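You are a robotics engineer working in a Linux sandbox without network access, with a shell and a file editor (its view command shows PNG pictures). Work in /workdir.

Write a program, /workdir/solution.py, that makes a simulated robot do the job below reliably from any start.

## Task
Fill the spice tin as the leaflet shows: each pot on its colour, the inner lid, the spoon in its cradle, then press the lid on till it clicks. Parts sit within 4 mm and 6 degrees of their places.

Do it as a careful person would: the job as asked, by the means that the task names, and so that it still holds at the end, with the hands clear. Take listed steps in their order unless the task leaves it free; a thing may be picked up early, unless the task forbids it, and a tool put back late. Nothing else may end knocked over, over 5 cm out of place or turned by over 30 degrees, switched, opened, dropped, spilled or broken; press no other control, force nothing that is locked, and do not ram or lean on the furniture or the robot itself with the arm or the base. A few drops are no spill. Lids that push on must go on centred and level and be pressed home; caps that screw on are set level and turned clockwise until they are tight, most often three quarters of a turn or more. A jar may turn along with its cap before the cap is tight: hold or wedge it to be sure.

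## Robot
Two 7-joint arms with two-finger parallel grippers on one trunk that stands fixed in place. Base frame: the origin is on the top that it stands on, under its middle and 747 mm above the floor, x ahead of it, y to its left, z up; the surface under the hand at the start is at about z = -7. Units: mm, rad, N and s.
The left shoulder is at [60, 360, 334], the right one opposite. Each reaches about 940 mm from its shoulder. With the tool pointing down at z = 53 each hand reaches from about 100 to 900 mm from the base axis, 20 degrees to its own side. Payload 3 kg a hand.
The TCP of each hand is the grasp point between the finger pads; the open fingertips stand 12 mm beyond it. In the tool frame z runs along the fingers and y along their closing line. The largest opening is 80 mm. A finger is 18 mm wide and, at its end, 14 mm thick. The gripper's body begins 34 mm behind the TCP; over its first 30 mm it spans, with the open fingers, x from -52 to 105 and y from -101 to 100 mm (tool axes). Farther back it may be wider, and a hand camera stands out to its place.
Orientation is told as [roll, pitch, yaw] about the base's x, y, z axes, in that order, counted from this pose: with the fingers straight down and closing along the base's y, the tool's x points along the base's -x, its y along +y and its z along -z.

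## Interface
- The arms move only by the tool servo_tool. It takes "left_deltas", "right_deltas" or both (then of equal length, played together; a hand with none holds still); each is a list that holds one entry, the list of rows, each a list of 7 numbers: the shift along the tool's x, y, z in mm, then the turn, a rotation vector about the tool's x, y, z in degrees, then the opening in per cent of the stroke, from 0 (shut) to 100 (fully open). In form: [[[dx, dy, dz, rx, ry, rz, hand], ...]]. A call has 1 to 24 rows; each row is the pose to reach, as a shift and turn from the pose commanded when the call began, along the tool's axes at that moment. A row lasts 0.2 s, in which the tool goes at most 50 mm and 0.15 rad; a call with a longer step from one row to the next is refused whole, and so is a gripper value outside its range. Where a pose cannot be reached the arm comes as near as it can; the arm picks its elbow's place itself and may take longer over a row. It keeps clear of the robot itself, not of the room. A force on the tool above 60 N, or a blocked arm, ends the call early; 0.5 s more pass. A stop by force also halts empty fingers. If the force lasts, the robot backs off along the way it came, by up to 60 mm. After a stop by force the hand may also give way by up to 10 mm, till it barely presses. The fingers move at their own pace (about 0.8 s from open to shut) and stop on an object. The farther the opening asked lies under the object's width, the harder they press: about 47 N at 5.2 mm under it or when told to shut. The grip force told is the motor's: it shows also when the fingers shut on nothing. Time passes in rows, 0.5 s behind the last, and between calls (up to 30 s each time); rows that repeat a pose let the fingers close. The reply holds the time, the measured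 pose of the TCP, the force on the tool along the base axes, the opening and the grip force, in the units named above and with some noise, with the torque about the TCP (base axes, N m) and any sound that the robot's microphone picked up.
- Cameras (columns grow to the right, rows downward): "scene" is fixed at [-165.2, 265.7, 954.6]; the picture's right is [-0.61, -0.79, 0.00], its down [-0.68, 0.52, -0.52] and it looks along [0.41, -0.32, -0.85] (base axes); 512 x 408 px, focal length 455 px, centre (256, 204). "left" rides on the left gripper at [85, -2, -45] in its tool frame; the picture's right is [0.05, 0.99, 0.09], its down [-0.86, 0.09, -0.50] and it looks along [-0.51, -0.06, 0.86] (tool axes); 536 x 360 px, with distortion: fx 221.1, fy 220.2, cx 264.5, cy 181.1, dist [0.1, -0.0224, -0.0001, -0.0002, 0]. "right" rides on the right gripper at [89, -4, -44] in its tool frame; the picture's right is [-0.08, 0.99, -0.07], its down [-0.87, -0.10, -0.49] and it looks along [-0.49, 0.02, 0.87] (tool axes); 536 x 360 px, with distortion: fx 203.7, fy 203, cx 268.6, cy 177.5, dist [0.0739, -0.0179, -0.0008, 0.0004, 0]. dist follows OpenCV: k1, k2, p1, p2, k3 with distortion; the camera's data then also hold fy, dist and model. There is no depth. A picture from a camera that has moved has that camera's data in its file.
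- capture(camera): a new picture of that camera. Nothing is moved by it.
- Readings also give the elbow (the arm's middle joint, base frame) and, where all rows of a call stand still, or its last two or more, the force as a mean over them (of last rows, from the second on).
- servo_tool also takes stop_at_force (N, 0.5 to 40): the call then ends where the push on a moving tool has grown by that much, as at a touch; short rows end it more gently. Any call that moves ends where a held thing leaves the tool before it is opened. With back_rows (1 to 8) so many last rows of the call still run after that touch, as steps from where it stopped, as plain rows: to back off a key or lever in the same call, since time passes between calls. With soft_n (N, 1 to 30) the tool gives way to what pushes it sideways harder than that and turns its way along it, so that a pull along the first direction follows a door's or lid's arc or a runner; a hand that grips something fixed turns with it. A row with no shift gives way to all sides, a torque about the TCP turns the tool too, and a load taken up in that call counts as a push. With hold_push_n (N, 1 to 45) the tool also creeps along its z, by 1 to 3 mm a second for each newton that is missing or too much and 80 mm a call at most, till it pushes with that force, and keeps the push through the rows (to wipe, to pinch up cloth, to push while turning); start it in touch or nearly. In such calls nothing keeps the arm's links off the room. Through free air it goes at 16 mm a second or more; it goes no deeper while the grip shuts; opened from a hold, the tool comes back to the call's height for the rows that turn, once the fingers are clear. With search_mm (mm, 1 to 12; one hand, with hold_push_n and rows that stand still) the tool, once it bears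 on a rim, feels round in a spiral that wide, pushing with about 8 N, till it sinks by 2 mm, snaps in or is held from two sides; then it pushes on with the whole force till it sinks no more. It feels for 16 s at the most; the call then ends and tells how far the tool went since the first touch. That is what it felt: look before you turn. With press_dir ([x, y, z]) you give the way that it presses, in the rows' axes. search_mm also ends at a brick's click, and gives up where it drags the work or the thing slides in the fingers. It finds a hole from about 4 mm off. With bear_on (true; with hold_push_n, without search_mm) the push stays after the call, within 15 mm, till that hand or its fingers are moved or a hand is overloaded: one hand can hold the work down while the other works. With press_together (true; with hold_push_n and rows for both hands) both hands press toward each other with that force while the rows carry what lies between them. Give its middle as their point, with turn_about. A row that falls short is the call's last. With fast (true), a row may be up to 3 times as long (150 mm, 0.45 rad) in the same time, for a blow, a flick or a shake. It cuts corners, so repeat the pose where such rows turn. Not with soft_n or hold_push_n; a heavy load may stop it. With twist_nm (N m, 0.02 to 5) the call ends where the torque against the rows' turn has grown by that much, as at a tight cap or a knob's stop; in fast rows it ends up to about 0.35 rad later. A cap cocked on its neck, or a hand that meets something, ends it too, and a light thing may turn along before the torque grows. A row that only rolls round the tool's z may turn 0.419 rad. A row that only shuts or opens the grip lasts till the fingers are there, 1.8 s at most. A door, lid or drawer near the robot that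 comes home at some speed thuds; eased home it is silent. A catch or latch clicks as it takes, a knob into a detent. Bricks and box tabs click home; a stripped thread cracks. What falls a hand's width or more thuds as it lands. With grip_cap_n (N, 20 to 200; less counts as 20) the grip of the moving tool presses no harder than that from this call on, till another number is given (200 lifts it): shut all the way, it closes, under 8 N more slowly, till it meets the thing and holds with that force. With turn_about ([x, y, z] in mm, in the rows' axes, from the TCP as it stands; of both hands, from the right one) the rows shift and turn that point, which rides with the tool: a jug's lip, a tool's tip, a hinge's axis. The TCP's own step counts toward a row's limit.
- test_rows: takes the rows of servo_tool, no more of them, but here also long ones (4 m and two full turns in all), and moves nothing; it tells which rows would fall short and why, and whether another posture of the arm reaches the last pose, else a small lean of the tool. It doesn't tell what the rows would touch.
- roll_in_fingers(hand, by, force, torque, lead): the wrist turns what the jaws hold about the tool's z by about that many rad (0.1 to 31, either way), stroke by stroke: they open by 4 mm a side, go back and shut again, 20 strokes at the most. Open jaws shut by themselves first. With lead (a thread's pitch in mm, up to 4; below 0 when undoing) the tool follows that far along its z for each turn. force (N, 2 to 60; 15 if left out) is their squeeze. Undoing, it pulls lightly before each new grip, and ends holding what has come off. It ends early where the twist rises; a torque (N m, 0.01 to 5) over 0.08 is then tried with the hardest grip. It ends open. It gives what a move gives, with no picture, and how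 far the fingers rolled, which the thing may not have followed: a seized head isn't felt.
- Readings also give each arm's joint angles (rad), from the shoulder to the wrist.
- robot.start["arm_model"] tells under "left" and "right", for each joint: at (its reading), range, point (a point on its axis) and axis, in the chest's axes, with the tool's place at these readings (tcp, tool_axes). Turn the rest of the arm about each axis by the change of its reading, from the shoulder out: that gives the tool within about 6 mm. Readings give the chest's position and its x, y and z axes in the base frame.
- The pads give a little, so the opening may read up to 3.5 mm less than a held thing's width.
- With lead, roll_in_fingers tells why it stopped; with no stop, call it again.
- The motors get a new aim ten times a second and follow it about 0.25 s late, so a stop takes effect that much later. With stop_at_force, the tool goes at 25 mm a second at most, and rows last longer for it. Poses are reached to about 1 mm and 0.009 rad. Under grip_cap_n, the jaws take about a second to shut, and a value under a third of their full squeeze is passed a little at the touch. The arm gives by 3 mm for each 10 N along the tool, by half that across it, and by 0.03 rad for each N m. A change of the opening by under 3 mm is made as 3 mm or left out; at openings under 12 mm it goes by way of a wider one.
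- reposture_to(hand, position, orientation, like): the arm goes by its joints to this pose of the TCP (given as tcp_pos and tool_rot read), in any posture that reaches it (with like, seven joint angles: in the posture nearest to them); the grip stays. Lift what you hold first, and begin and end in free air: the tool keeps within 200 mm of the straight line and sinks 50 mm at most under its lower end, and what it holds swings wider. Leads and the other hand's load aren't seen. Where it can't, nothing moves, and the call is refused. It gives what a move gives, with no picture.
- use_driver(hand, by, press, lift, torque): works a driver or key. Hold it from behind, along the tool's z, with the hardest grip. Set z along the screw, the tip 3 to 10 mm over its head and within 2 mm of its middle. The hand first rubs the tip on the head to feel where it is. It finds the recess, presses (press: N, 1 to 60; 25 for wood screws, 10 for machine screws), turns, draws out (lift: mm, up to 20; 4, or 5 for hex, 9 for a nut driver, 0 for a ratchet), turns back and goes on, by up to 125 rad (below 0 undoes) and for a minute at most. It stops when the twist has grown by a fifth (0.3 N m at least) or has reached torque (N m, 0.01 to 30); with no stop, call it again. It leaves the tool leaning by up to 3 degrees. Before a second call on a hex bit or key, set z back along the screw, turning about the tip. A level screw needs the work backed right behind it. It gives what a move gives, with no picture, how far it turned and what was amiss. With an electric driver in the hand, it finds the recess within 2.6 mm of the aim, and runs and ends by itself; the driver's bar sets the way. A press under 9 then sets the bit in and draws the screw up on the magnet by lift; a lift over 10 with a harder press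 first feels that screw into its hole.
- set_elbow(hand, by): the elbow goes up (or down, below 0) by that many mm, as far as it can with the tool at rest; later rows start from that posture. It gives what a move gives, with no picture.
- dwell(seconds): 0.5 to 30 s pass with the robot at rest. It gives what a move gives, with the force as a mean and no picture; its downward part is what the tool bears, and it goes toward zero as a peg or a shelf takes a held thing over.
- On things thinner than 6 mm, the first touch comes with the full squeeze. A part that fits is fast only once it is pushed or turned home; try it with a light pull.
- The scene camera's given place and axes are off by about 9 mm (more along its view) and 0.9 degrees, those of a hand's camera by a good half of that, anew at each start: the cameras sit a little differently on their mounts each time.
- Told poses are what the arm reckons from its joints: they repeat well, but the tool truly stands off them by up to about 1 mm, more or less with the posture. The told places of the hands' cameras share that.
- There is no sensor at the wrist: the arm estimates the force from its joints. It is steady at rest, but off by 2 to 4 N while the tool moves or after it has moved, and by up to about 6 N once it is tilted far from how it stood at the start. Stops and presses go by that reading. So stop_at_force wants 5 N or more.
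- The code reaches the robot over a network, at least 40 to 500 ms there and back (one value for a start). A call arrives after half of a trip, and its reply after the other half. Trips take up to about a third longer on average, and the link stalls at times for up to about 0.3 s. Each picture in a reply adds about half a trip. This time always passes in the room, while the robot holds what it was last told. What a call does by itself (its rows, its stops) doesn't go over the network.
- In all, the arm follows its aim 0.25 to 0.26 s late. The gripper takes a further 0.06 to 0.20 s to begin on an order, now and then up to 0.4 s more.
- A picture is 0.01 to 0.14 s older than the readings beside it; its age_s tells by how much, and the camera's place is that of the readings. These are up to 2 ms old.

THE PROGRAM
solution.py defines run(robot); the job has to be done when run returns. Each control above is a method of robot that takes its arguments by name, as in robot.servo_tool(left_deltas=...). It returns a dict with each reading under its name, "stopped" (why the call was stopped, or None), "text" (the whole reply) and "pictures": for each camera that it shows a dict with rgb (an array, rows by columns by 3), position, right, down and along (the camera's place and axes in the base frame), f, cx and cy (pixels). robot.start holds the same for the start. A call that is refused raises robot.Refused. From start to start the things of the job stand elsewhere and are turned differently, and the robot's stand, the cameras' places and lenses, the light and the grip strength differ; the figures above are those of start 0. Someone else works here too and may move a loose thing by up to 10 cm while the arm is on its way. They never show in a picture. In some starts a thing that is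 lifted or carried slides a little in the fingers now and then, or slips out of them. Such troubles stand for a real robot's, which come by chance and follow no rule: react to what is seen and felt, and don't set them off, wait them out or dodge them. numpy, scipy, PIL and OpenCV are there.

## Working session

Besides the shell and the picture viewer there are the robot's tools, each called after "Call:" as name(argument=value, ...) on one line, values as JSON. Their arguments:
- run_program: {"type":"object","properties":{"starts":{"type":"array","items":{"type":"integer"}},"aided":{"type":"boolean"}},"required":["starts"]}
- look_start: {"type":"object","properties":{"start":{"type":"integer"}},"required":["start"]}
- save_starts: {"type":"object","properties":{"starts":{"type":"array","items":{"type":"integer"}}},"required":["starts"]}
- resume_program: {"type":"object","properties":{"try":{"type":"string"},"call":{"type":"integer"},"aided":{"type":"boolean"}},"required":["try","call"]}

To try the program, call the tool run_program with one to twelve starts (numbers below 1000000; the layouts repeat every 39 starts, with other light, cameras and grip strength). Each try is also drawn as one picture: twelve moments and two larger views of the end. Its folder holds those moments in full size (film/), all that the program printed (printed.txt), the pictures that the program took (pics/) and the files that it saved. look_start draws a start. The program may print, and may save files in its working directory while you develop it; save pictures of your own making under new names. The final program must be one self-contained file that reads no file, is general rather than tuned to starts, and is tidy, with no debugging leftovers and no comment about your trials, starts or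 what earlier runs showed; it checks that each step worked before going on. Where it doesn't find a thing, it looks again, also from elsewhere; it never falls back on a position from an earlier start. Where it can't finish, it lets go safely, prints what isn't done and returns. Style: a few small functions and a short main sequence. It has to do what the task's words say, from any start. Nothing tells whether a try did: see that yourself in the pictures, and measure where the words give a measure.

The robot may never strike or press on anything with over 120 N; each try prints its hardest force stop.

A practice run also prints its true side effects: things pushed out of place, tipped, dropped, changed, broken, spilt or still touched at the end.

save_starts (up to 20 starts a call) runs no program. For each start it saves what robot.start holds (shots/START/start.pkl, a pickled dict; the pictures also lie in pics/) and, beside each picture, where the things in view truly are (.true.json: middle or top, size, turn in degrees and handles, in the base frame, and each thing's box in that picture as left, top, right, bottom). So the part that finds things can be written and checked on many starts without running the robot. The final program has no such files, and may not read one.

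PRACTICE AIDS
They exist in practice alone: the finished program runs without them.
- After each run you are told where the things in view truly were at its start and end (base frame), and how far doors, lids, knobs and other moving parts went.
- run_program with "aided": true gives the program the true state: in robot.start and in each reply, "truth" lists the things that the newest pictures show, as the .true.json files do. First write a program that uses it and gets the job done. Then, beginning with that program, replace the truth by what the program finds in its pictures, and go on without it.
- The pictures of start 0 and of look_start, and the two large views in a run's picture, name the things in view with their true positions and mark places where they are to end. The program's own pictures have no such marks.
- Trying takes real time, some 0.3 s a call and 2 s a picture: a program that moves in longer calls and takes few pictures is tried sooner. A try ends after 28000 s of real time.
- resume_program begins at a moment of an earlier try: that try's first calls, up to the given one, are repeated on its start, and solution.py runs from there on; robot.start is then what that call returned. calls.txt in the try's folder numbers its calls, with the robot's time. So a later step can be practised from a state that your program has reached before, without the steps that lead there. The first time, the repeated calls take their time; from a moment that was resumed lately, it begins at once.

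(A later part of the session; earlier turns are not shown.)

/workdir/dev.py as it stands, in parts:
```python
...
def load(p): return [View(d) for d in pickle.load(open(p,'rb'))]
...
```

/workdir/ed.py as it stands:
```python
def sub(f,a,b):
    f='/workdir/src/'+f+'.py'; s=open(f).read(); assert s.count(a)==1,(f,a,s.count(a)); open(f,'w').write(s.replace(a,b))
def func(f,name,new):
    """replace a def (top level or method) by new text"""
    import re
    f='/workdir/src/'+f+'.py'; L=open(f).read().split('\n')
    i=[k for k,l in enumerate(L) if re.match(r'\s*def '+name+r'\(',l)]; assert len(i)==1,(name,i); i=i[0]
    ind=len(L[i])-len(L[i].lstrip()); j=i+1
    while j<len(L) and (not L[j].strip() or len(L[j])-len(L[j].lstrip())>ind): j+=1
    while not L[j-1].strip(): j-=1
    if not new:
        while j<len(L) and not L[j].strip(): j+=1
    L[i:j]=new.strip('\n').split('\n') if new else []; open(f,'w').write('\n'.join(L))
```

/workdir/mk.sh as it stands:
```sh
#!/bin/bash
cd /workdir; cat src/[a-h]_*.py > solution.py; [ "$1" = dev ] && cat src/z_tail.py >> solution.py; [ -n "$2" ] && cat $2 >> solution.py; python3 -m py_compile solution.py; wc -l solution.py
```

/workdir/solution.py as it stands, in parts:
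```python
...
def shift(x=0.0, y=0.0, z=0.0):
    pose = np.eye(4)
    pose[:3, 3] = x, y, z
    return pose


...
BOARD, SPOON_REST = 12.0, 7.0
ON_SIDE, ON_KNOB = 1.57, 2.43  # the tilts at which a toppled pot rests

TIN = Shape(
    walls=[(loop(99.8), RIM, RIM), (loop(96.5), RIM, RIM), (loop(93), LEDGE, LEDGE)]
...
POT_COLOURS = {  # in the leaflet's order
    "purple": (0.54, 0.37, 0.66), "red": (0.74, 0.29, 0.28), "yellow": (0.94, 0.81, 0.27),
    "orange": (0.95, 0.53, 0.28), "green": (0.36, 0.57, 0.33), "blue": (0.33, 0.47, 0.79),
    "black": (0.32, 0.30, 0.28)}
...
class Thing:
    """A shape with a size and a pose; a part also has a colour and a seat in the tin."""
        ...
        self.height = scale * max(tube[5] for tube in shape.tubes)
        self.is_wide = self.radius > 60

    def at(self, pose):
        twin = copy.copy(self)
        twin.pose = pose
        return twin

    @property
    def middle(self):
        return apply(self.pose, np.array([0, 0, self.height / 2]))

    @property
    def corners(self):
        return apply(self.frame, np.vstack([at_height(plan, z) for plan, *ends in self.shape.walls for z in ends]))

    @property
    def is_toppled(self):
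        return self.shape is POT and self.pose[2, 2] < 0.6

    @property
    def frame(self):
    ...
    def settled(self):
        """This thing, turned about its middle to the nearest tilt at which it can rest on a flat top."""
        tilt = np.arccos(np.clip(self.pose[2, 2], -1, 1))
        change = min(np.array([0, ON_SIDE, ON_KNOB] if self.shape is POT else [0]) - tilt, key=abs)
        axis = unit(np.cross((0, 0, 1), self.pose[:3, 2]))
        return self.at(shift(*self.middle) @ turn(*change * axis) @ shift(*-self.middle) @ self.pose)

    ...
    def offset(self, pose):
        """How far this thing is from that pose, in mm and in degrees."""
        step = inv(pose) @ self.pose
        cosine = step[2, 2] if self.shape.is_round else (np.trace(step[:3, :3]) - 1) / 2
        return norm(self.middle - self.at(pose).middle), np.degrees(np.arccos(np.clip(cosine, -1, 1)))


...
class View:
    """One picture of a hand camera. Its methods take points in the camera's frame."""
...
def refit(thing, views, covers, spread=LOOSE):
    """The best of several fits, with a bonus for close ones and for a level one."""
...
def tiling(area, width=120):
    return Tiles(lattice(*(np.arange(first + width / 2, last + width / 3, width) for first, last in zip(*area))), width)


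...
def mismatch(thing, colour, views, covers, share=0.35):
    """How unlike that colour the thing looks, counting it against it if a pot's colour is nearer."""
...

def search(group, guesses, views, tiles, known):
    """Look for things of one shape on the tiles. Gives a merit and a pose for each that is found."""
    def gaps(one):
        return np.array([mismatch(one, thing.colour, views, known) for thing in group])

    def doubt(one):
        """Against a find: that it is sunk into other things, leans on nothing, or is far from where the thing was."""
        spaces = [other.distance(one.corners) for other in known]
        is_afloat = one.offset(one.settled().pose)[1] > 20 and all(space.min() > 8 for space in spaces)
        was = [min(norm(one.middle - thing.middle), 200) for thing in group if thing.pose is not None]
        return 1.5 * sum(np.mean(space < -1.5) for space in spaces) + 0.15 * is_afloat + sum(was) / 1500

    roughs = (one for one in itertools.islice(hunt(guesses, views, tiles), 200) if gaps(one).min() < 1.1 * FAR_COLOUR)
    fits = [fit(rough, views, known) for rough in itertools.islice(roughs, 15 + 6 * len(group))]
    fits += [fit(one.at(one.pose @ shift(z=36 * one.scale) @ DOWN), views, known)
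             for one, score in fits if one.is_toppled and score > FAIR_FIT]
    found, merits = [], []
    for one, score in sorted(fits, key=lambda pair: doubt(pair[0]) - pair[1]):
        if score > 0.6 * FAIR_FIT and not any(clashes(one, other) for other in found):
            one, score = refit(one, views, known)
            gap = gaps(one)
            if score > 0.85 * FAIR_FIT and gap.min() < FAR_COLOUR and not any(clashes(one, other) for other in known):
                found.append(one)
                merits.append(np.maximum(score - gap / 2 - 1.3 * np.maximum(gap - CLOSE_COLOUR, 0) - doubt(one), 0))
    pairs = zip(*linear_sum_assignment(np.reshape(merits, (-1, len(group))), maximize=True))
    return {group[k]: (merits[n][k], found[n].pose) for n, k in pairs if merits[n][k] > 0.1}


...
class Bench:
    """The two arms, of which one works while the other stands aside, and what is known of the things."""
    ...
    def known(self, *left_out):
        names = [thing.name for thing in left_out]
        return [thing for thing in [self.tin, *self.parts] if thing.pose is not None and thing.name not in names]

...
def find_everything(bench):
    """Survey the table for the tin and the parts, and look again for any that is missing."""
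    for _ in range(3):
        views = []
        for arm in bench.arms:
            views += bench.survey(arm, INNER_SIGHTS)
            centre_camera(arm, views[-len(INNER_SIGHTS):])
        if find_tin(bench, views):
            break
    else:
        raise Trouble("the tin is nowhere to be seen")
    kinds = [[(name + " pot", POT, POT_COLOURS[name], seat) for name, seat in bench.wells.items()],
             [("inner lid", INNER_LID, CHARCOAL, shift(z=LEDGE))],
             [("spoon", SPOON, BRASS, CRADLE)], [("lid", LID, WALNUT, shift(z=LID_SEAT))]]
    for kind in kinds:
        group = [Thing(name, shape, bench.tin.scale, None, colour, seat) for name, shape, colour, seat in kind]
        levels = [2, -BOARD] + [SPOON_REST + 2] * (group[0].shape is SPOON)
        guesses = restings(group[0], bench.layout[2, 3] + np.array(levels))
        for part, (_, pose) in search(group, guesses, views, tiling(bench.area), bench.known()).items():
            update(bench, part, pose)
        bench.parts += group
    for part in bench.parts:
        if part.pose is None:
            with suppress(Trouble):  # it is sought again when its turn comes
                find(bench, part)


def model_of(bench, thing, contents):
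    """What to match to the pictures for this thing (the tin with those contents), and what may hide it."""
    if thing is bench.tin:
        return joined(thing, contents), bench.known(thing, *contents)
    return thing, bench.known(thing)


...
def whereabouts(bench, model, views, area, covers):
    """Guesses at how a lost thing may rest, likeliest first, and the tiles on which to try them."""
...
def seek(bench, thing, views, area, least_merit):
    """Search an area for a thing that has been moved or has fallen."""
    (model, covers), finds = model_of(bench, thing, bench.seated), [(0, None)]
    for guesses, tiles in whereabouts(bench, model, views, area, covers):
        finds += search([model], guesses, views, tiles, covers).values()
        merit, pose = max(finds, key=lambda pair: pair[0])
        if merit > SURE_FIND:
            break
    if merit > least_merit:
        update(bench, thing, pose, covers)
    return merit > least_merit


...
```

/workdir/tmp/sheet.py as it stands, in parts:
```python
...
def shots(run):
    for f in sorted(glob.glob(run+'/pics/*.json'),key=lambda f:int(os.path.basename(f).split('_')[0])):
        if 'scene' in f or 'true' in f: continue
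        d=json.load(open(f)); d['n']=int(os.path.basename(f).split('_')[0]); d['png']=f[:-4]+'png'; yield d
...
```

Call:
run_program(starts=[1195,1187,1198,1048], aided=true)

```text
start 1195: the program ran to its end; ended at 614 s after 427 calls; force stops 0; side effects: none; picture: runs/059_start1195/film.png
truly, at the start (base frame, mm): yellow spice pot middle [432.0, 124.0, 31.0], turned 33.0 degrees; red spice pot middle [415.0, 214.0, 31.0], turned -30.0 degrees; green spice pot middle [262.0, 215.0, 31.0], turned 172.0 degrees; black spice pot middle [508.0, 168.0, 31.0], turned -164.0 degrees; blue spice pot middle [477.0, 316.0, 20.0], turned -86.0 degrees; orange spice pot middle [204.0, 119.0, 31.0], turned 28.0 degrees; purple spice pot middle [362.0, 321.0, 20.0], turned -46.0 degrees; flat inner lid middle [431.0, -265.0, 15.0], turned -7.0 degrees; brass spice spoon middle [244.0, -265.0, 17.0], turned -92.0 degrees; leaflet middle [646.0, -133.0, 127.0], turned -90.0 degrees; steel spice tin middle [333.0, -68.0, 41.0], turned -92.0 degrees; white prep board middle [360.0, -145.0, 4.0], turned -92.0 degrees
truly, at the end (base frame, mm): flat inner lid middle [334.0, -69.0, 71.0], turned -91.0 degrees; brass spice spoon middle [289.0, -68.0, 72.0], turned -91.0 degrees; spice tin lid middle [333.0, -69.0, 87.0], turned 83.0 degrees; steel spice tin middle [333.0, -69.0, 41.0], turned -92.0 degrees; white prep board middle [360.0, -145.0, 4.0], turned -92.0 degrees; wooden tasting tray middle [610.0, 790.0, 4.0], turned -95.0 degrees; white spoon middle [600.0, 781.0, 4.0], turned -80.0 degrees; leaflet middle [646.0, -133.0, 127.0], turned -90.0 degrees; blue ramekin middle [696.0, 823.0, 20.0], turned -95.0 degrees
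Mishap with the black pot: the left arm stopped: stopped in row 9 (left hand): the held thing left the tool; the commanded pose is now the measured one.
Mishap with the inner lid: the left arm stopped: stopped in row 4 (left hand): the held thing left the tool; the commanded pose is now the measured one.
Done: the tin is filled and its lid has clicked home.

start 1187: the program ran to its end; ended at 472 s after 366 calls; force stops 0; side effects: none; picture: runs/059_start1187/film.png
truly, at the start (base frame, mm): yellow spice pot middle [462.0, 321.0, 21.0], turned -79.0 degrees; red spice pot middle [251.0, 79.0, 33.0], turned -76.0 degrees; green spice pot middle [453.0, 46.0, 33.0], turned 87.0 degrees; black spice pot middle [345.0, 150.0, 33.0], turned -139.0 degrees; blue spice pot middle [456.0, 132.0, 33.0], turned 136.0 degrees; orange spice pot middle [392.0, 198.0, 33.0], turned 178.0 degrees; purple spice pot middle [221.0, 266.0, 33.0], turned 14.0 degrees; flat inner lid middle [412.0, -262.0, 17.0], turned 81.0 degrees; brass spice spoon middle [235.0, -268.0, 19.0], turned -92.0 degrees; spice tin lid middle [283.0, -502.0, 29.0], turned 86.0 degrees; leaflet middle [627.0, -181.0, 129.0], turned -92.0 degrees; white prep board middle [349.0, -145.0, 6.0], turned -92.0 degrees; steel spice tin middle [323.0, -66.0, 43.0], turned -92.0 degrees
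truly, at the end (base frame, mm): red spice pot middle [376.0, -38.0, 37.0], turned -91.0 degrees; green spice pot middle [325.0, -7.0, 37.0], turned 85.0 degrees; black spice pot middle [272.0, -35.0, 37.0], turned -144.0 degrees; orange spice pot middle [321.0, -125.0, 37.0], turned 171.0 degrees; purple spice pot middle [323.0, -66.0, 37.0], turned 10.0 degrees; flat inner lid middle [324.0, -67.0, 73.0], turned -92.0 degrees; brass spice spoon middle [278.0, -66.0, 74.0], turned -91.0 degrees; spice tin lid middle [323.0, -66.0, 89.0], turned 140.0 degrees; steel spice tin middle [323.0, -66.0, 43.0], turned -92.0 degrees; white prep board middle [349.0, -145.0, 6.0], turned -92.0 degrees; wooden tasting tray middle [591.0, 793.0, 7.0], turned -88.0 degrees; leaflet middle [627.0, -181.0, 129.0], turned -92.0 degrees
Done: the tin is filled and its lid has clicked home.

start 1198: the program ran to its end; ended at 1054 s after 680 calls; force stops 0; side effects: none; picture: runs/059_start1198/film.png
truly, at the start (base frame, mm): yellow spice pot middle [522.0, 328.0, 22.0], turned 44.0 degrees; red spice pot middle [263.0, 128.0, 27.0], turned -136.0 degrees; green spice pot middle [459.0, 206.0, 27.0], turned 53.0 degrees; black spice pot middle [388.0, 329.0, 22.0], turned -76.0 degrees; blue spice pot middle [389.0, 166.0, 27.0], turned 86.0 degrees; orange spice pot middle [176.0, 246.0, 21.0], turned -10.0 degrees; purple spice pot middle [482.0, 11.0, 27.0], turned -73.0 degrees; flat inner lid middle [455.0, -235.0, 11.0], turned 79.0 degrees; brass spice spoon middle [253.0, -247.0, 13.0], turned 90.0 degrees; spice tin lid middle [311.0, -417.0, 23.0], turned 33.0 degrees; leaflet middle [657.0, -76.0, 123.0], turned -91.0 degrees; white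 prep board middle [366.0, -120.0, -1.0], turned -90.0 degrees; steel spice tin middle [337.0, -42.0, 37.0], turned -90.0 degrees
truly, at the end (base frame, mm): spice tin lid middle [337.0, -40.0, 85.0], turned 41.0 degrees; steel spice tin middle [337.0, -40.0, 37.0], turned -90.0 degrees; green t-shirt middle [428.0, -786.0, -8.0], its own corners (two of the hem, then the upper outer ends) [[276.0, -990.0, -8.0], [577.0, -991.0, -7.0], [659.0, -686.0, -7.0], [198.0, -684.0, -7.0]], the middle of its top edge [429.0, -606.0, -8.0], 100% lying open; white prep board middle [366.0, -120.0, -1.0], turned -90.0 degrees; leaflet middle [657.0, -76.0, 123.0], turned -91.0 degrees
Mishap with the red pot: the left arm stopped: stopped in row 4 (left hand): the held thing left the tool; the commanded pose is now the measured one.
Mishap with the yellow pot: the left arm stopped: stopped in row 5 (left hand): the held thing left the tool; the commanded pose is now the measured one.
Mishap with the green pot: the right arm stopped: stopped in row 4 (right hand): the held thing left the tool; the commanded pose is now the measured one.
Mishap with the black pot: the black pot doesn't go in.
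Mishap with the black pot: the black pot has moved.
Mishap with the black pot: the left arm stopped: stopped in row 10 (left hand): the held thing left the tool; the commanded pose is now the measured one.
Done: the tin is filled and its lid has clicked home.

start 1048: the program ran to its end; ended at 707 s after 450 calls; force stops 0; side effects: none; picture: runs/059_start1048/film.png
truly, at the start (base frame, mm): yellow spice pot middle [361.0, 738.0, 20.0], turned -2.0 degrees; red spice pot middle [395.0, 508.0, 32.0], turned -58.0 degrees; green spice pot middle [429.0, 587.0, 32.0], turned -162.0 degrees; black spice pot middle [237.0, 670.0, 32.0], turned 25.0 degrees; blue spice pot middle [543.0, 712.0, 20.0], turned -119.0 degrees; orange spice pot middle [342.0, 633.0, 32.0], turned 173.0 degrees; purple spice pot middle [244.0, 548.0, 32.0], turned -96.0 degrees; flat inner lid middle [439.0, 123.0, 15.0], turned -130.0 degrees; brass spice spoon middle [260.0, 143.0, 16.0], turned -92.0 degrees; spice tin lid middle [249.0, -120.0, 24.0], turned -37.0 degrees; leaflet middle [668.0, 259.0, 126.0], turned -92.0 degrees; white prep board middle [376.0, 264.0, 3.0], turned -92.0 degrees; steel spice tin middle [350.0, 342.0, 43.0], turned -92.0 degrees
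truly, at the end (base frame, mm): spice tin lid middle [349.0, 343.0, 92.0], turned 2.0 degrees; steel spice tin middle [349.0, 343.0, 43.0], turned -95.0 degrees; white prep board middle [376.0, 264.0, 3.0], turned -92.0 degrees; green t-shirt middle [417.0, -403.0, -4.0], its own corners (two of the hem, then the upper outer ends) [[259.0, -602.0, -5.0], [560.0, -613.0, -4.0], [651.0, -310.0, -4.0], [190.0, -294.0, -4.0]], the middle of its top edge [423.0, -223.0, -5.0], 100% lying open; leaflet middle [668.0, 259.0, 126.0], turned -92.0 degrees
Done: the tin is filled and its lid has clicked home.
```

```bash
cd /workdir && ./mk.sh && ./lg.py 059; grep -h "track held" runs/059*/log.txt | sed 's/c\[.*ERR/ERR/' | cut -c20-100
```

```text
1370 solution.py
== 059_start1048
 s1.012/sc0.79 s1.018/sc0.69 | 67 pur: L dz1.6 | 131 red: L dz4.6 | 163 yel: L dz2.0 | 198 ora: L dz4.9 NOT6.7/0.0 <SEEK #37 T orange e2 tilt0/0> {#37 tin ok sc0.39 mm0.25 e1.0 dt0} | 262 gre: L dz1.6 | 328 blu: L {#43 blue ok sc0.73 mm0.10 e3.3 dt0} {#44 blue ok sc0.59 mm0.11 e3.1 dt0} {#47 blue LOST sc0.37 mm-1.00 e0.9 dt0} <SEEK #50 F blue e1 tilt0/0> <SEEK #67 T blue e2 tilt0/0> =2.2/0.0
488 bla: L {#72 black ok sc0.41 mm0.25 e0.4 dt0} {#75 green ok sc0.49 mm0.31 e0.4 dt6} =1.8/6.0 =2.1/0.0 {#75 black ok sc0.61 mm0.18 e0.5 dt5} =1.0/5.4
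560 inn: L | 597 spo: R dz3.8 | 648 lid: L (heard: snap) END 706.6 cpu 182.
== 059_start1187
 s0.937/sc0.84 s0.936/sc0.87 | 76 pur: R | 144 red: R | 174 yel: R | 205 ora: R | 236 gre: R | 265 blu: R | 297 bla: R | 339 inn: R | 377 spo: R {#61 spoon ok sc0.44 mm0.17 e0.9 dt0} {#63 spoon held ok sc0.52 mm-1.00 e12.7 dt1} dz-10.7 =1.8/0.0 =1.9/1.3
421 lid: R (heard: snap) END 472.1 cpu 89.5
== 059_start1195
 s0.948/sc0.85 s0.945/sc0.79 | 85 pur: L | 152 red: L | 186 yel: L | 220 ora: L | 253 gre: L | 289 blu: L | 326 bla: L SLIP <SEEK #52 T black e1 tilt0/0> L | 417 inn: L SLIP <SEEK #68 T inner e1 tilt0/0> L | 503 spo: L dz3.2 | 549 lid: R (heard: snap) END 614.1 cpu 103.
== 059_start1198
 s0.965/sc0.80 s0.964/sc0.80 | 74 pur: L | 135 red: L SLIP <SEEK #27 T red e0 tilt0/0> L | 198 yel: L SLIP <SEEK #38 T yellow e1 tilt0/0> - L | 275 ora: R | 314 gre: R SLIP <SEEK #55 T green e1 tilt0/0> R | 376 blu: R | 408 bla: L {#68 black held LOST sc0.41 mm-1.00 e13.2 dt0} JAM22.5 {#69 black held LOST sc0.32 mm-1.00 e13.2 dt0} JAM26.1 - JAM26.7 - JAM26.3 - JAM17.5 - JAM26.6 - JAM23.4 - JAM26.5 !!486.8 black pot doesn't go in!! <SEEK #80 T black e5 tilt107/21> left STOPOVER bla [442.9 126.5 17.7] c33 {#81 black LOST sc0.30 mm-1.00 e5.4 dt86} !!543.3 black pot has moved!! <SEEK #85 T black e15 tilt159/21> left STOPOVER bla [375.1 198. 29. ] c74 {#86 black ok sc0.75 mm0.22 e14.9 dt144} {#87 black ok sc0.57 mm0.16 e15.0 dt145} {#88 black held LOST sc0.38 mm-1.00 e5.9 dt8} <SEEK #93 T black e0 tilt90/90> left STOPOVER bla [427.9 197.7 17.7] c31 SLIP <SEEK #99 T black e0 tilt0/0> - L {#105 black LOST sc0.38 mm-1.00 e0.7 dt0} <SEEK #108 F black e1 tilt0/0> <SEEK #127 T black e1 tilt0/0>
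911 inn: R | 950 spo: L dz3.3 | 1006 lid: L (heard: snap) END 1054.4 cpu 286.
 #17 ok sc0.61 mm-1.00 purple pot ERR [ 0.  -0.5 -0.7] ttilt 0 (0.1s)
 #22 ok sc0.69 mm-1.00 red pot ERR [ 0.3  0.3 -0.2] ttilt 1 (0.1s)
 #27 ok sc0.69 mm-1.00 yellow pot ERR [ 0.3  0.6 -0.5] ttilt 1 (0.1s)
 #32 ok sc0.64 mm-1.00 orange pot ERR [-0.2 -0.8 -0.6] ttilt 0 (0.1s)
 #40 ok sc0.65 mm-1.00 green pot ERR [-0.3 -1.  -0.5] ttilt 1 (0.1s)
 #45 ok sc0.73 mm-1.00 blue pot ERR [-0.3 -2.  -0.3] ttilt 1 (0.1s)
 #70 ok sc0.65 mm-1.00 black pot ERR [-0.5 -1.1 -0.6] ttilt 1 (0.1s)
 #79 ok sc0.77 mm-1.00 inner lid ERR [ 0.2  0.1 -0.6] dyaw 0.6 ttilt 0 (0.1s)
 #84 ok sc0.53 mm-1.00 spoon ERR [-0.4  1.1  1. ] dyaw 0.7 ttilt 1 (0.1s)
 #93 ok sc0.76 mm-1.00 lid ERR [-0.1 -0.3 -0.5] ttilt 0 (0.2s)
 #19 ok sc0.72 mm-1.00 purple pot ERR [-0.1 -0.1 -0.2] ttilt 1 (0.1s)
 #24 ok sc0.80 mm-1.00 red pot ERR [-0.6  0.3 -0.3] ttilt 1 (0.1s)
 #29 ok sc0.71 mm-1.00 yellow pot ERR [ 0.2  0.4 -0.6] ttilt 0 (0.1s)
 #34 ok sc0.80 mm-1.00 orange pot ERR [ 0.1 -0.4  0.2] ttilt 1 (0.1s)
 #39 ok sc0.77 mm-1.00 green pot ERR [ 0.1 -0.5 -0. ] ttilt 0 (0.1s)
 #44 ok sc0.75 mm-1.00 blue pot ERR [-0.2  0.1 -0.3] ttilt 0 (0.1s)
 #49 ok sc0.60 mm-1.00 black pot ERR [ 0.1  0.1 -0. ] ttilt 0 (0.1s)
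 #58 ok sc0.67 mm-1.00 inner lid ERR [-0.8  0.2  0.4] dyaw -0.5 ttilt 0 (0.1s)
 #63 ok sc0.52 mm-1.00 spoon ERR [ -0.4  -0.4 -12.7] dyaw -0.7 ttilt 1 (0.1s)
 #72 ok sc0.79 mm-1.00 lid ERR [ 0.8  1.2 -0.2] ttilt 0 (0.2s)
 #19 ok sc0.73 mm-1.00 purple pot ERR [0.6 0.3 0.8] ttilt 0 (0.1s)
 #24 ok sc0.78 mm-1.00 red pot ERR [0.8 0.  0.7] ttilt 0 (0.1s)
 #29 ok sc0.82 mm-1.00 yellow pot ERR [1.3 0.2 0.7] ttilt 0 (0.1s)
 #34 ok sc0.74 mm-1.00 orange pot ERR [ 0.6 -0.5 -0. ] ttilt 1 (0.1s)
 #39 ok sc0.77 mm-1.00 green pot ERR [ 1.  -0.2  0.7] ttilt 0 (0.1s)
 #44 ok sc0.78 mm-1.00 blue pot ERR [ 0.4 -0.5  0.1] ttilt 1 (0.1s)
 #55 ok sc0.62 mm-1.00 black pot ERR [ 1.  -0.2  0.7] ttilt 0 (0.1s)
 #72 ok sc0.70 mm-1.00 inner lid ERR [-0.2 -0.3  0.3] dyaw -0.6 ttilt 0 (0.1s)
 #77 ok sc0.58 mm-1.00 spoon ERR [ 1.1 -0.8  0.7] dyaw 0.4 ttilt 0 (0.1s)
 #86 ok sc0.79 mm-1.00 lid ERR [ 0.6  0.1 -1.2] ttilt 1 (0.2s)
 #19 ok sc0.66 mm-1.00 purple pot ERR [-0.3  0.2  0.8] ttilt 0 (0.1s)
 #30 ok sc0.58 mm-1.00 red pot ERR [ 0.7 -0.2 -0.1] ttilt 0 (0.1s)
 #42 ok sc0.70 mm-1.00 yellow pot ERR [ 0.3 -0.6 -0.2] ttilt 1 (0.1s)
 #47 ok sc0.65 mm-1.00 orange pot ERR [-0.4  0.3  0.3] ttilt 0 (0.1s)
 #58 ok sc0.68 mm-1.00 green pot ERR [-0.9  0.6 -0.2] ttilt 0 (0.1s)
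 #63 ok sc0.74 mm-1.00 blue pot ERR [0.2 1.2 0. ] ttilt 0 (0.1s)
 #68 LOST sc0.41 mm-1.00 black pot ERR [-0.7 -4.  13.2] ttilt 1 (0.1s)
 #69 LOST sc0.32 mm-1.00 black pot ERR [-0.5 -4.8 13.2] ttilt 0 (0.1s)
 #70 LOST sc0.19 mm-1.00 black pot ERR [-0.2 -4.2 17.7] ttilt 0 (0.1s)
 #71 LOST sc0.20 mm-1.00 black pot ERR [-0.2 -5.1 17.1] ttilt 1 (0.1s)
 #72 LOST sc0.20 mm-1.00 black pot ERR [-0.4 -5.3 17.8] ttilt 2 (0.1s)
 #73 LOST sc0.25 mm-1.00 black pot ERR [-0.1 -4.4 16.8] ttilt 1 (0.1s)
 #74 LOST sc0.26 mm-1.00 black pot ERR [-0.4 -5.2 17.3] ttilt 1 (0.1s)
 #75 LOST sc0.26 mm-1.00 black pot ERR [-0.6 -3.9 17.1] ttilt 2 (0.1s)
 #88 LOST sc0.38 mm-1.00 black pot ERR [-5.9 -0.4  0.9] ttilt 98 (0.1s)
 #103 ok sc0.52 mm-1.00 black pot ERR [0.6 0.2 0.1] ttilt 0 (0.1s)
 #134 ok sc0.66 mm-1.00 inner lid ERR [-0.8  0.7  0.3] dyaw -0.3 ttilt 0 (0.1s)
 #139 ok sc0.54 mm-1.00 spoon ERR [-0.4 -0.5  0.7] dyaw -0.7 ttilt 0 (0.1s)
 #148 ok sc0.60 mm-1.00 lid ERR [-0.9 -1.1  0.6] ttilt 1 (0.1s)
```

```bash
cd /workdir && grep -v " test " runs/059_start1198/log.txt | awk '$1>=408 && $1<=545' | sed 's/ q \[[^]]*\]//' | cut -c1-210 | head -70; python3 - <<'E'
import pickle,cv2,numpy as np
sh=pickle.load(open('runs/059_start1198/shots.pkl','rb'))
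I=[cv2.imdecode(sh[k]['rgb'],1)[...,::-1] for k in (66,67,68,75,76,77)]
cv2.imwrite('tmp/a.png',np.vstack([np.hstack(I[:3]),np.hstack(I[3:])]))
E
```

```text
 408.7      servo r [283.6 -72.2 138.7] rot [-0.  1. 30.] F [ 0.2 -0.8  0.4] w 23.6 
 408.7   track #65 ok sc0.75 mm0.34 blue pot c[284.7 -71.4  30.8] yaw-93.4 tilt0.2 ERR [-0.3  0.6 -0.2] ttilt 0 (0.1s)
 408.7   seated? True [0.6 0.2] (0.0s)
 408.7   track #65 ok sc0.78 mm0.25 tin c[336.8 -41.1  37.2] yaw-90.4 tilt0.0 ERR [-0.2  0.9  0.2] dyaw -0.4 ttilt 0 (0.8s)
 408.7   seated? True [1.1 0.2] (0.0s)
 408.7 PUT black pot
 408.7   seated? False [355.3  19.1] (0.0s)
 408.7   move left (0.2s)
 411.6      servo r [283.7 -72.3 319.7] rot [-0.  0. 30.] F [0.2 0.2 0.1] w 23.6 
 414.3      repos r [ 428.4 -712.3  319.9] rot [  0.   0. -44.] F [-1.7 -0.2 -0.4] w 23.6 
 416.9      repos l [438.7 333.8 319.9] rot [ -0.   0. -25.] F [0.3 1.3 1.9] w 23.6 
 419.1      servo l [389.3 338.3 138.3] rot [-18.   3. -25.] F [-0.8 -1.9  2.5] w 29.6 
 419.1   track #66 ok sc0.57 mm0.23 black pot c[389.2 329.1  21.6] yaw6.5 tilt17.8 ERR [ 1.2  0.1 -0.4] ttilt 19 (0.1s)
 421.3      servo l [388.2 336.1 139.2] rot [-15.   0. -25.] F [ 0.9 -1.7  1.8] w 29.6 
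 424.4      servo l [391.6 344.7  76.1] rot [-15.   1. -25.] F [-0.7 -0.7  1.6] w 29.6 
 424.4   track #67 ok sc0.57 mm0.27 black pot c[389.  329.3  22. ] yaw6.2 tilt18.3 ERR [ 1.   0.3 -0. ] ttilt 19 (0.1s)
 427.6      servo l [389.6 336.7  45.2] rot [-17.   2. -25.] F [ 0.5 -1.2  3. ] w 29.6 
 429.2      servo l [389.7 336.7  45.3] rot [-17.   2. -25.] F [ 0.5 -1.   3.1] w 14.8 
 430.2      servo l [389.5 335.8  57.7] rot [-17.   2. -26.] F [ 0.3 -1.  -0.6] w 14.8 
 431.8      servo l [388.9 336.5 138.8] rot [-16.   2. -25.] F [-0.8 -0.7 -0.2] w 14.8 
 436.3      servo l [283.5 -10.  140.4] rot [ -1.  10. -31.] F [0.6 0.3 0.9] w 14.8 
 436.3   track #68 ok sc0.62 mm0.25 tin c[337.1 -42.1  37.2] yaw-90.4 tilt0.0 ERR [ 0.1 -0.1  0.2] dyaw -0.4 ttilt 0 (0.5s)
 436.3   track held #68 LOST sc0.41 mm-1.00 black pot c[282.3 -14.  129.2] yaw-90.5 tilt0.5 ERR [-0.7 -4.  13.2] ttilt 1 (0.1s)
 441.0      servo l [288.1  -8.1  64.5] rot [  0.  10. -30.] F [ 1.  -1.2  2.1] w 14.8 stopped in row 4 (left hand): TOUCH
 441.0   lower JAM dz 22.5 (0.1s)
 442.6      servo l [287.7  -7.9 139.4] rot [  0.  10. -30.] F [ 0.8 -2.  -1.4] w 14.8 
 442.6   track #69 ok sc0.63 mm0.25 tin c[337.1 -42.   37.2] yaw-90.4 tilt0.0 ERR [ 0.1 -0.   0.2] dyaw -0.4 ttilt 0 (0.5s)
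 442.6   track held #69 LOST sc0.32 mm-1.00 black pot c[286.5 -11.8 128.2] yaw-90.5 tilt0.2 ERR [-0.5 -4.8 13.2] ttilt 0 (0.1s)
 447.2      servo l [288.1 -10.1  68.1] rot [  0.  10. -30.] F [-1.3 -1.9  2.7] w 14.4 stopped in row 4 (left hand): TOUCH
 447.2   lower JAM dz 26.1 (0.1s)
 448.8      servo l [289.   -9.3 137.9] rot [  0.  10. -30.] F [ 0.1 -1.7  0.6] w 14.4 
 448.8   track #70 ok sc0.63 mm0.25 tin c[337.3 -42.2  37.2] yaw-90.4 tilt0.0 ERR [ 0.3 -0.2  0.2] dyaw -0.4 ttilt 0 (0.5s)
 448.8   track held #70 LOST sc0.19 mm-1.00 black pot c[287.8 -13.2 126.7] yaw-90.5 tilt0.2 ERR [-0.2 -4.2 17.7] ttilt 0 (0.1s)
 453.3      servo l [290.4  -9.6  68.7] rot [ -0.  10. -30.] F [-0.2 -1.6  0.4] w 14.4 stopped in row 4 (left hand): TOUCH
 453.3   lower JAM dz 26.7 (0.1s)
 454.9      servo l [291.1  -9.2 138.3] rot [ -0.  10. -31.] F [ 0.  -1.7 -0.7] w 14.4 
 454.9   track #71 ok sc0.61 mm0.25 tin c[337.3 -42.1  37.2] yaw-90.4 tilt0.0 ERR [ 0.3 -0.1  0.2] dyaw -0.4 ttilt 0 (0.5s)
 454.9   track held #71 LOST sc0.20 mm-1.00 black pot c[289.8 -13.1 127.1] yaw-90.5 tilt0.3 ERR [-0.2 -5.1 17.1] ttilt 1 (0.1s)
 459.5      servo l [287.5  -7.4  68.3] rot [  0.  10. -30.] F [-1.8 -1.1  2.2] w 14.4 stopped in row 4 (left hand): TOUCH
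 459.5   lower JAM dz 26.3 (0.1s)
 461.1      servo l [287.8  -7.4 139. ] rot [  0.  10. -30.] F [-0.2 -1.2 -2.5] w 14.4 
 461.1   track #72 ok sc0.63 mm0.25 tin c[337.4 -42.   37.2] yaw-90.4 tilt0.0 ERR [0.4 0.  0.2] dyaw -0.4 ttilt 0 (0.5s)
 461.1   track held #72 LOST sc0.20 mm-1.00 black pot c[286.6 -11.3 127.8] yaw-90.5 tilt0.2 ERR [-0.4 -5.3 17.8] ttilt 2 (0.1s)
 466.2      servo l [285.3 -10.6  59.4] rot [ -0.  10. -31.] F [ 0.  -3.   2.4] w 14.4 stopped in row 4 (left hand): TOUCH
 466.2   lower JAM dz 17.5 (0.1s)
 468.1      servo l [285.1 -10.5 139. ] rot [ -0.  10. -31.] F [-0.1 -0.9 -0.6] w 14.4 
 468.1   track #73 ok sc0.63 mm0.25 tin c[337.2 -42.4  37.2] yaw-90.4 tilt0.0 ERR [ 0.2 -0.4  0.2] dyaw -0.4 ttilt 0 (0.5s)
 468.1   track held #73 LOST sc0.25 mm-1.00 black pot c[283.9 -14.4 127.8] yaw-90.6 tilt0.4 ERR [-0.1 -4.4 16.8] ttilt 1 (0.1s)
 472.6      servo l [289.9  -6.7  68.6] rot [ -0.  10. -31.] F [-1.5 -1.8  0.6] w 14.4 stopped in row 4 (left hand): TOUCH
 472.6   lower JAM dz 26.6 (0.1s)
 474.3      servo l [289.9  -7.3 138.5] rot [ -0.  10. -31.] F [ 0.5 -1.5 -0.3] w 14.4 
 474.3   track #74 ok sc0.63 mm0.25 tin c[337.3 -42.4  37.2] yaw-90.4 tilt0.0 ERR [ 0.3 -0.4  0.2] dyaw -0.4 ttilt 0 (0.5s)
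 474.3   track held #74 LOST sc0.26 mm-1.00 black pot c[288.6 -11.2 127.3] yaw-90.6 tilt0.3 ERR [-0.4 -5.2 17.3] ttilt 1 (0.1s)
 479.0      servo l [286.2 -10.4  65.4] rot [ -0.  10. -31.] F [-0.1 -2.   1.1] w 14.4 stopped in row 4 (left hand): TOUCH
 479.0   lower JAM dz 23.4 (0.1s)
 480.6      servo l [286.5  -9.  139.3] rot [  0.  10. -31.] F [-0.2 -1.3 -1.4] w 14.4 
 480.6   track #75 ok sc0.62 mm0.25 tin c[337.2 -41.7  37.2] yaw-90.4 tilt0.0 ERR [0.2 0.3 0.2] dyaw -0.4 ttilt 0 (0.5s)
 480.6   track held #75 LOST sc0.26 mm-1.00 black pot c[285.4 -12.9 128.1] yaw-90.6 tilt0.4 ERR [-0.6 -3.9 17.1] ttilt 2 (0.1s)
 485.1      servo l [289.7 -11.2  68.5] rot [  0.  10. -31.] F [-0.5 -2.7  1.5] w 14.4 stopped in row 4 (left hand): TOUCH
 485.1   lower JAM dz 26.5 (0.1s)
 486.8      servo l [290.4 -11.3 138.2] rot [  0.  10. -31.] F [-0.7 -1.9 -1.5] w 14.4 
 486.8 TROUBLE the black pot doesn't go in
 488.0      servo l [290.3 -11.3 137.9] rot [  0.  10. -31.] F [-0.6 -1.8 -1.5] w 14.4 
 492.4      servo l [389.6 337.8 139.3] rot [-17.   2. -26.] F [ 0.2 -2.9 -0.5] w 14.4 
 496.7      servo l [389.7 336.8  56.2] rot [-17.   2. -26.] F [ 0.4 -0.3  1.3] w 14.4 stopped in row 3 (left hand): TOUCH
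 498.1      servo l [389.8 336.8  56.4] rot [-17.   2. -26.] F [ 0.9 -0.4  2. ] w 23.2 
 499.1      servo l [393.2 342.9  80.2] rot [-16.   2. -26.] F [ 0.3 -1.5  0.4] w 23.2 
 500.5      servo l [393.1 343.3 139. ] rot [-16.   2. -26.] F [-1.1 -0.3  0. ] w 23.2 
 502.5      servo l [412.6 327.6 206.6] rot [-0. 20. -5.] F [-0.5 -0.8  0.4] w 23.2 
 506.9      servo l [396.7 418.  227.6] rot [  0.  -9. -96.] F [ 1.  -1.5  0.7] w 23.2 
```

View /workdir/tmp/a.png

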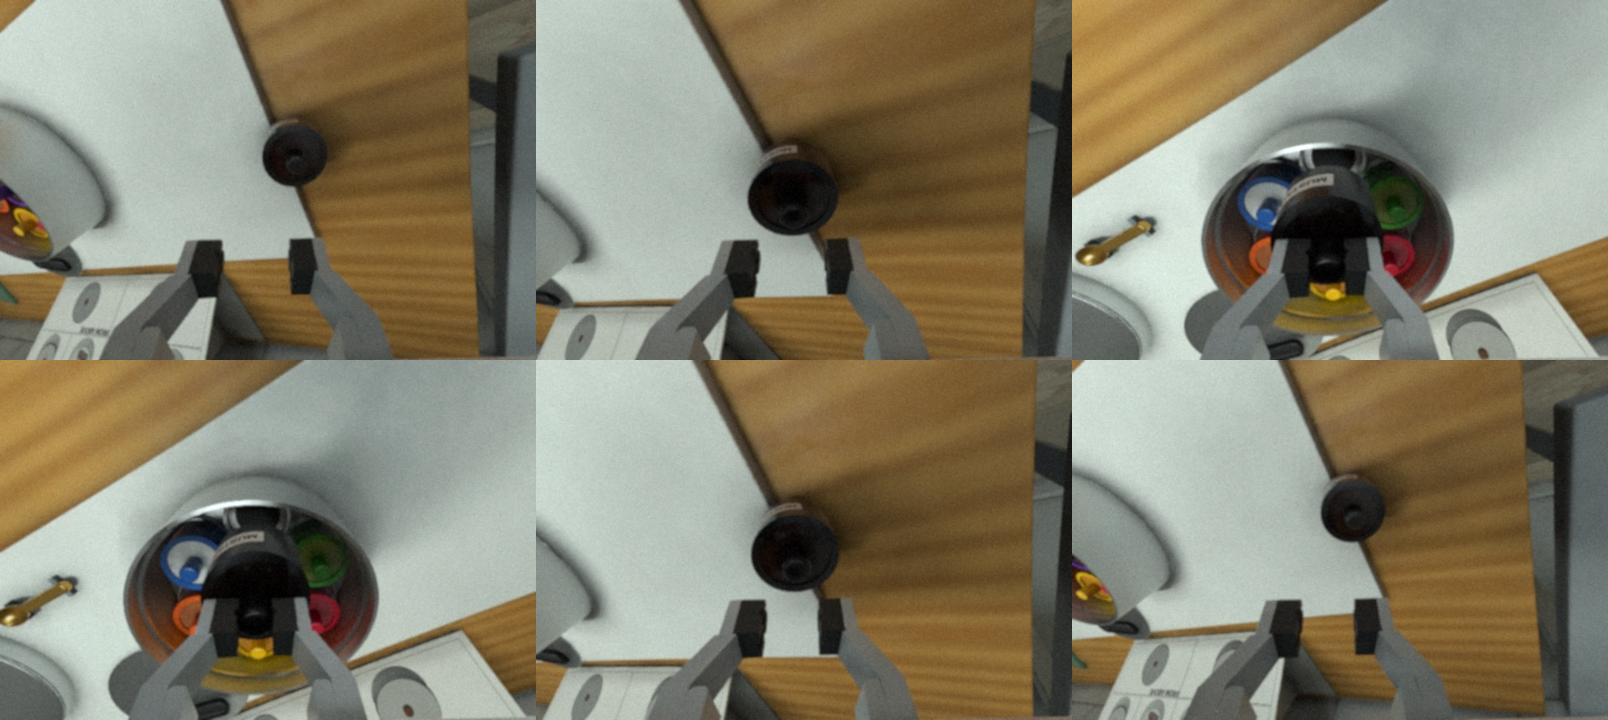

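```bash
cd /workdir && ls tmp/*.py | tr '\n' ' '; cat > tmp/sk.py <<'E'
import pickle,json,sys,glob,re,cv2,numpy as np
sys.path.insert(0,'.')
import solution as S
np.set_printoptions(precision=1,suppress=True,linewidth=200)
class R: start=pickle.load(open('shots/0/start.pkl','rb'))
SH={'lid':(S.LID,S.WALNUT,S.shift(z=S.LID_SEAT)),'inner lid':(S.INNER_LID,S.CHARCOAL,S.shift(z=S.LEDGE)),'spoon':(S.SPOON,S.BRASS,S.CRADLE)}
def setup(sh,ks):
    b=S.Bench(R); V=[]
    for k in ks:
        p=sh[k]; a=b.arms[p['side']=='right']; a.camera_fix=p['fix']; a.white=p['white']; a.pose=p['tool']; a.opening=p['opening']
        V.append(S.View(a,dict(p,rgb=cv2.imdecode(p['rgb'],1))))
    b.layout=p['layout']; b.tin=S.Thing('tin',S.TIN,p['scale'],p['things']['tin'])
    for n,pose in p['things'].items():
        if n!='tin':
            s,c,seat=SH.get(n) or (S.POT,S.POT_COLOURS[n[:-4]],S.shift(z=4)); b.parts.append(S.Thing(n,s,p['scale'],pose,c,seat))
    b.seated=[t for t in b.parts if t.name in p['seated']]
    return b,V
tilt=lambda p:np.degrees(np.arccos(np.clip(p[2,2],-1,1)))
if __name__=='__main__':
  sh=pickle.load(open('runs/059_start1198/shots.pkl','rb'))
  for ks in (range(77,81),range(82,86)):
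    b,V=setup(sh,ks); t=[t for t in b.parts if t.name=='black pot'][0]; m,cov=S.model_of(b,t,b.seated); spot=t.middle[:2]
    print([x for x in sh[ks[-1]]['truth'] if x['name'].startswith('black')][0]['centre'])
    for g,tiles in S.whereabouts(b,m,V,(spot-180,spot+180),cov):
        for merit,pose in S.search([m],g,V,tiles,cov).values(): print('  ',len(g),round(merit,2),t.at(pose).middle,round(tilt(pose)),S.refit(t.at(pose),V,cov)[1])
    r,q=S.refit(t.at(sh[67]['things']['black pot']),V,cov); print(' from truth',r.middle,tilt(r.pose),q,S.mismatch(r,r.colour,V,cov))
E
python3 tmp/sk.py
```

```text
tmp/c1.py tmp/c2.py tmp/c3.py tmp/chk.py tmp/e1.py tmp/e2.py tmp/e3.py tmp/e30.py tmp/e31.py tmp/e32.py tmp/e33.py tmp/e34.py tmp/e35.py tmp/e36.py tmp/e4.py tmp/e40.py tmp/e41.py tmp/e42.py tmp/e43.py tmp/e44.py tmp/e90.py tmp/e91.py tmp/e92.py tmp/e93.py tmp/e94.py tmp/e95.py tmp/elb.py tmp/elb2.py tmp/exp_spoon.py tmp/fin.py tmp/h1.py tmp/h2.py tmp/h3.py tmp/h4.py tmp/h5.py tmp/h6.py tmp/h7.py tmp/ih.py tmp/ih2.py tmp/jam.py tmp/jam2.py tmp/leaf.py tmp/marg.py tmp/marg2.py tmp/mkx.py tmp/mkx5.py tmp/p1.py tmp/p2.py tmp/r1.py tmp/reg.py tmp/s1.py tmp/s2.py tmp/s3.py tmp/s4.py tmp/s5.py tmp/sheet.py tmp/slide.py tmp/solution_033.py tmp/solution_035.py tmp/solution_039.py tmp/solution_045.py tmp/solution_052.py tmp/solution_054.py tmp/sp1.py tmp/stop1.py tmp/strip.py tmp/sv.py tmp/t1.py tmp/t10.py tmp/t11.py tmp/t12.py tmp/t13.py tmp/t14.py tmp/t15.py tmp/t16.py tmp/t17.py tmp/t18.py tmp/t19.py tmp/t2.py tmp/t20.py tmp/t21.py tmp/t3.py tmp/t4.py tmp/t5.py tmp/t6.py tmp/t7.py tmp/t8.py tmp/t9.py tmp/u1.py tmp/u2.py tmp/u3.py tmp/u4.py tmp/u5.py tmp/u6.py tmp/u7.py tmp/u8.py tmp/u9.py tmp/v1.py tmp/v2.py tmp/v3.py tmp/v4.py tmp/v5.py tmp/v6.py tmp/v7.py tmp/v8.py tmp/v9.py tmp/x1.py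 tmp/x2.py tmp/x3.py tmp/x4.py tmp/x5.py tmp/x6.py tmp/x7.py tmp/x8.py tmp/x9.py tmp/x_ped.py [388.0, 327.0, 23.0]
   3 0.25 [388.6 326.9  21.9] 20 0.5277989113217463
   72 0.3 [388.5 322.3  17.6] 107 0.4144789114961634
   32 0.22 [388.6 321.6   7.8] 159 0.5244820806348035
   352 0.25 [388.6 326.9  21.9] 21 0.5253258370328695
 from truth [388.6 326.8  21.9] 20.72112179623075 0.5107768759293401 0.20007932356697558
[388.0, 327.0, 23.0]
   3 0.3 [388.6 326.8  21.7] 21 0.5536468798888432
   72 0.12 [436.4 304.2  62.4] 94 0.3465903684793577
   32 0.52 [388.7 321.5   7.8] 159 0.6310176891186147
   352 0.3 [388.6 326.8  21.8] 21 0.5503685440450603
 from truth [388.6 326.8  21.7] 20.922199904313413 0.5386810293489029 0.19386576440758818
```

```bash
cd /workdir && cat tmp/reg.py; python3 - <<'E'
import glob,re,numpy as np
n=0
for f in sorted(glob.glob('runs/0[2-5]*/log.txt')):
    if int(f[5:8])<27: continue
    for l in open(f):
        m=re.search(r'SEEK #(\d+) True (.*?) c\[.* tilt(\S+) ERR \[([^]]*)\].*ttilt (\d+)',l)
        if m:
            n+=1; e=np.array(m[4].split(),float)
            if abs(float(m[3])-float(m[5]))>10 or np.abs(e).max()>5 or 12<float(m[5])<40: print(f.split('/')[1],m[1],m[2],m[3],m[5],e)
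print(n)
E
```

```text
"""single-view fits started at the truth: bias per shape"""
import sys; sys.path.insert(0,'/workdir')
import dv
from dv import *
def cases(pats):
    C=[]
    for d in sorted(sum((glob.glob(f'/workdir/runs/{p}*') for p in pats),[])):
        arms,V,T=loadshots(d+'/shots.pkl'); seen=set()
        for l in open(d+'/log.txt'):
            m=re.search(r'track( held)? #(\d+) ok sc\S+ mm\S+ (.*?) c\[',l)
            if not m or m.groups() in seen: continue
            seen.add(m.groups()); v=V[int(m[2])]; t=tru(v,m[3])
            if not t or t['tilt']>0: continue
            C.append((d[-11:],int(m[2]),v,m[3],t,bool(m[1])))
    return C
def setup(c):
    d,i,v,n,t,held=c; b=world(v); th=b.T[n]
    update(b,th,shift(*t['centre'])@turn(z=np.radians(t['yaw']))@shift(z=-th.height/2))
    kind=(n[-3:] if 'pot' in n else n)+(' held' if held else ' in' if n!='tin' and norm((th.middle-b.tin.middle)[:2])<90 else '')+(' %d'%(len(b.seated)//4) if n=='tin' else '')
    return b,th,kind
def stats(C,label):
    R={}
    for c in C:
        b,th,kind=setup(c); v=c[2]; m,cov=model_of(b,th)
        f,sc=dv.fit(m,[v],cov,LOOSE,3); e=f.middle-m.middle; ray=unit(m.middle-v.pose[:3,3])
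        R.setdefault(kind,[]).append((e@ray,norm(e-ray*(e@ray)),f.offset(m.pose)[1],sc))
    print(label)
    for k in sorted(R): r=np.array(R[k]); print('   %-14s n%3d depth %5.1f +-%4.1f  lat %.1f ang %.1f (max %4.1f) sc %.2f (min %.2f)'%(k,len(r),np.median(r[:,0]),r[:,0].std(),np.median(r[:,1]),np.median(r[:,2]),r[:,2].max(),r[:,3].mean(),r[:,3].min()))
if __name__=='__main__':
    C=cases(sys.argv[1:]); stats(C,'now')
027_start14 25 red pot 19.7 20 [-0.5 -0.8 -0.4]
027_start14 36 red pot 19.6 20 [-0.2 -0.4  0.3]
027_start14 42 red pot 19.8 20 [-0.3 -0.7  0.3]
027_start38 86 spoon 0.0 12 [ 1.  -0.1  0.6]
028_start14 26 red pot 19.5 20 [-0.5 -0.8 -1. ]
028_start14 38 red pot 19.7 20 [-0.2 -0.3  0.3]
028_start14 43 red pot 19.7 20 [-0.1 -0.5  0.5]
028_start14 50 red pot 19.8 20 [-0.2 -0.6  0.5]
029_start20 26 red pot 17.4 18 [0.3 0.2 0.5]
029_start25 67 spoon 32.0 8 [ 0.1 -1.7  1.7]
029_start37 94 spoon 0.0 0 [  0.1   1.4 -12.3]
030_start143 27 red pot 90.0 90 [-7.4 12.7 -1.3]
032_start160 82 inner lid 25.3 25 [-0.2 -0.2 -0.1]
032_start170 26 red pot 17.1 17 [ 0.4  0.2 -0.1]
036_start1029 54 black pot 137.5 0 [-1.5780e+02 -1.3772e+03 -3.0000e-01]
038_start13 54 spoon 49.8 0 [279.7 941.6 -11.5]
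038_start14 35 red pot 20.0 20 [-0.4 -0.8 -0.1]
038_start35 31 red pot 17.1 17 [-0.5 -0.3 -0.6]
044_start1048 89 spoon 0.0 6 [ 1.1 -1.  -5.3]
059_start1198 80 black pot 107.3 21 [ 0.5 -4.7 -5.4]
059_start1198 85 black pot 159.2 21 [  0.7  -5.5 -15.2]
166
```

```bash
cd /workdir && cp solution.py tmp/solution_059.py && python3 - <<'E'
from ed import *
sub('c_see','def search(group, guesses, views, tiles, known):','def search(group, guesses, views, tiles, known, table):')
sub('c_see','''        is_afloat = one.offset(one.settled().pose)[1] > 20 and all(space.min() > 8 for space in spaces)
''','''        lean = one.offset(one.settled().pose)[1]
        is_afloat = lean > (20 if one.is_toppled else EDGE_LEAN) and all(space.min() > 8 for space in spaces)
        is_unlikely = is_afloat or (one.is_toppled and one.corners[:, 2].min() < table - 5)
''')
sub('c_see','+ 0.15 * is_afloat +','+ 0.15 * is_unlikely +')
sub('b_parts','''ON_SIDE, ON_KNOB = 1.57, 2.43  # the tilts at which a toppled pot rests
''','''ON_SIDE, ON_KNOB = 1.57, 2.43  # the tilts at which a toppled pot rests
EDGE_LEAN = 27  # degrees by which a part can lean on the board's edge
''')
sub('f_find','search(group, guesses, views, tiling(bench.area), bench.known())','search(group, guesses, views, tiling(bench.area), bench.known(), bench.table)')
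sub('f_find','search([model], guesses, views, tiles, covers)','search([model], guesses, views, tiles, covers, bench.table)')
sub('e_bench','''    @property
    def clearance(self):''','''    @property
    def table(self):
        return self.layout[2, 3] - BOARD

    @property
    def clearance(self):''')
E
./mk.sh; awk 'length>120' solution.py; cat > tmp/sk2.py <<'E'
import sys; sys.path.insert(0,'tmp'); sys.path.insert(0,'.')
import sk,pickle,glob,re,numpy as np,importlib
S=sk.S=importlib.import_module(sys.argv[1]); out={}
for f in sorted(glob.glob('runs/0[2-5]*/log.txt')):
    if int(f[5:8])<27: continue
    M=[m for m in (re.search(r'SEEK #(\d+) True (.*?) c\[([^]]*)\].* tilt(\S+) ERR \[([^]]*)\].*ttilt (\d+)',l) for l in open(f)) if m and m[2]!='tin']
    if not M: continue
    try: sh=pickle.load(open(f[:-7]+'shots.pkl','rb'))
    except Exception: continue
    for m in M:
        k=int(m[1]); true=np.array(m[3].split(),float)-np.array(m[5].split(),float)
        if k<3 or sh[k]['things'].get(m[2]) is None: continue
        b,V=sk.setup(sh,range(k-3,k+1)); t=[t for t in b.parts if t.name==m[2]][0]; spot=t.middle[:2]
        ok=S.seek(b,t,V,(spot-180,spot+180),S.NEAR_FIND)
        out[f.split('/')[1],k,m[2]]=(bool(ok),round(float(S.norm(t.middle-true)),1),round(sk.tilt(t.pose)),int(m[6]))
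pickle.dump(out,open('tmp/sk_%s.pkl'%sys.argv[1],'wb'))
E
export OMP_NUM_THREADS=1 OPENBLAS_NUM_THREADS=1; (python3 tmp/sk2.py solution & python3 tmp/sk2.py solution_059; wait); python3 - <<'E'
import pickle
a,b=(pickle.load(open('tmp/sk_%s.pkl'%n,'rb')) for n in ('solution_059','solution'))
print(len(a))
for k in a:
    if a[k]!=b[k]: print(k,a[k],b[k])
E
```

```text
1377 solution.py
Still running in the background as job /tmp/bash_jobs.1000/88507c8424dd (pid 18536).
```

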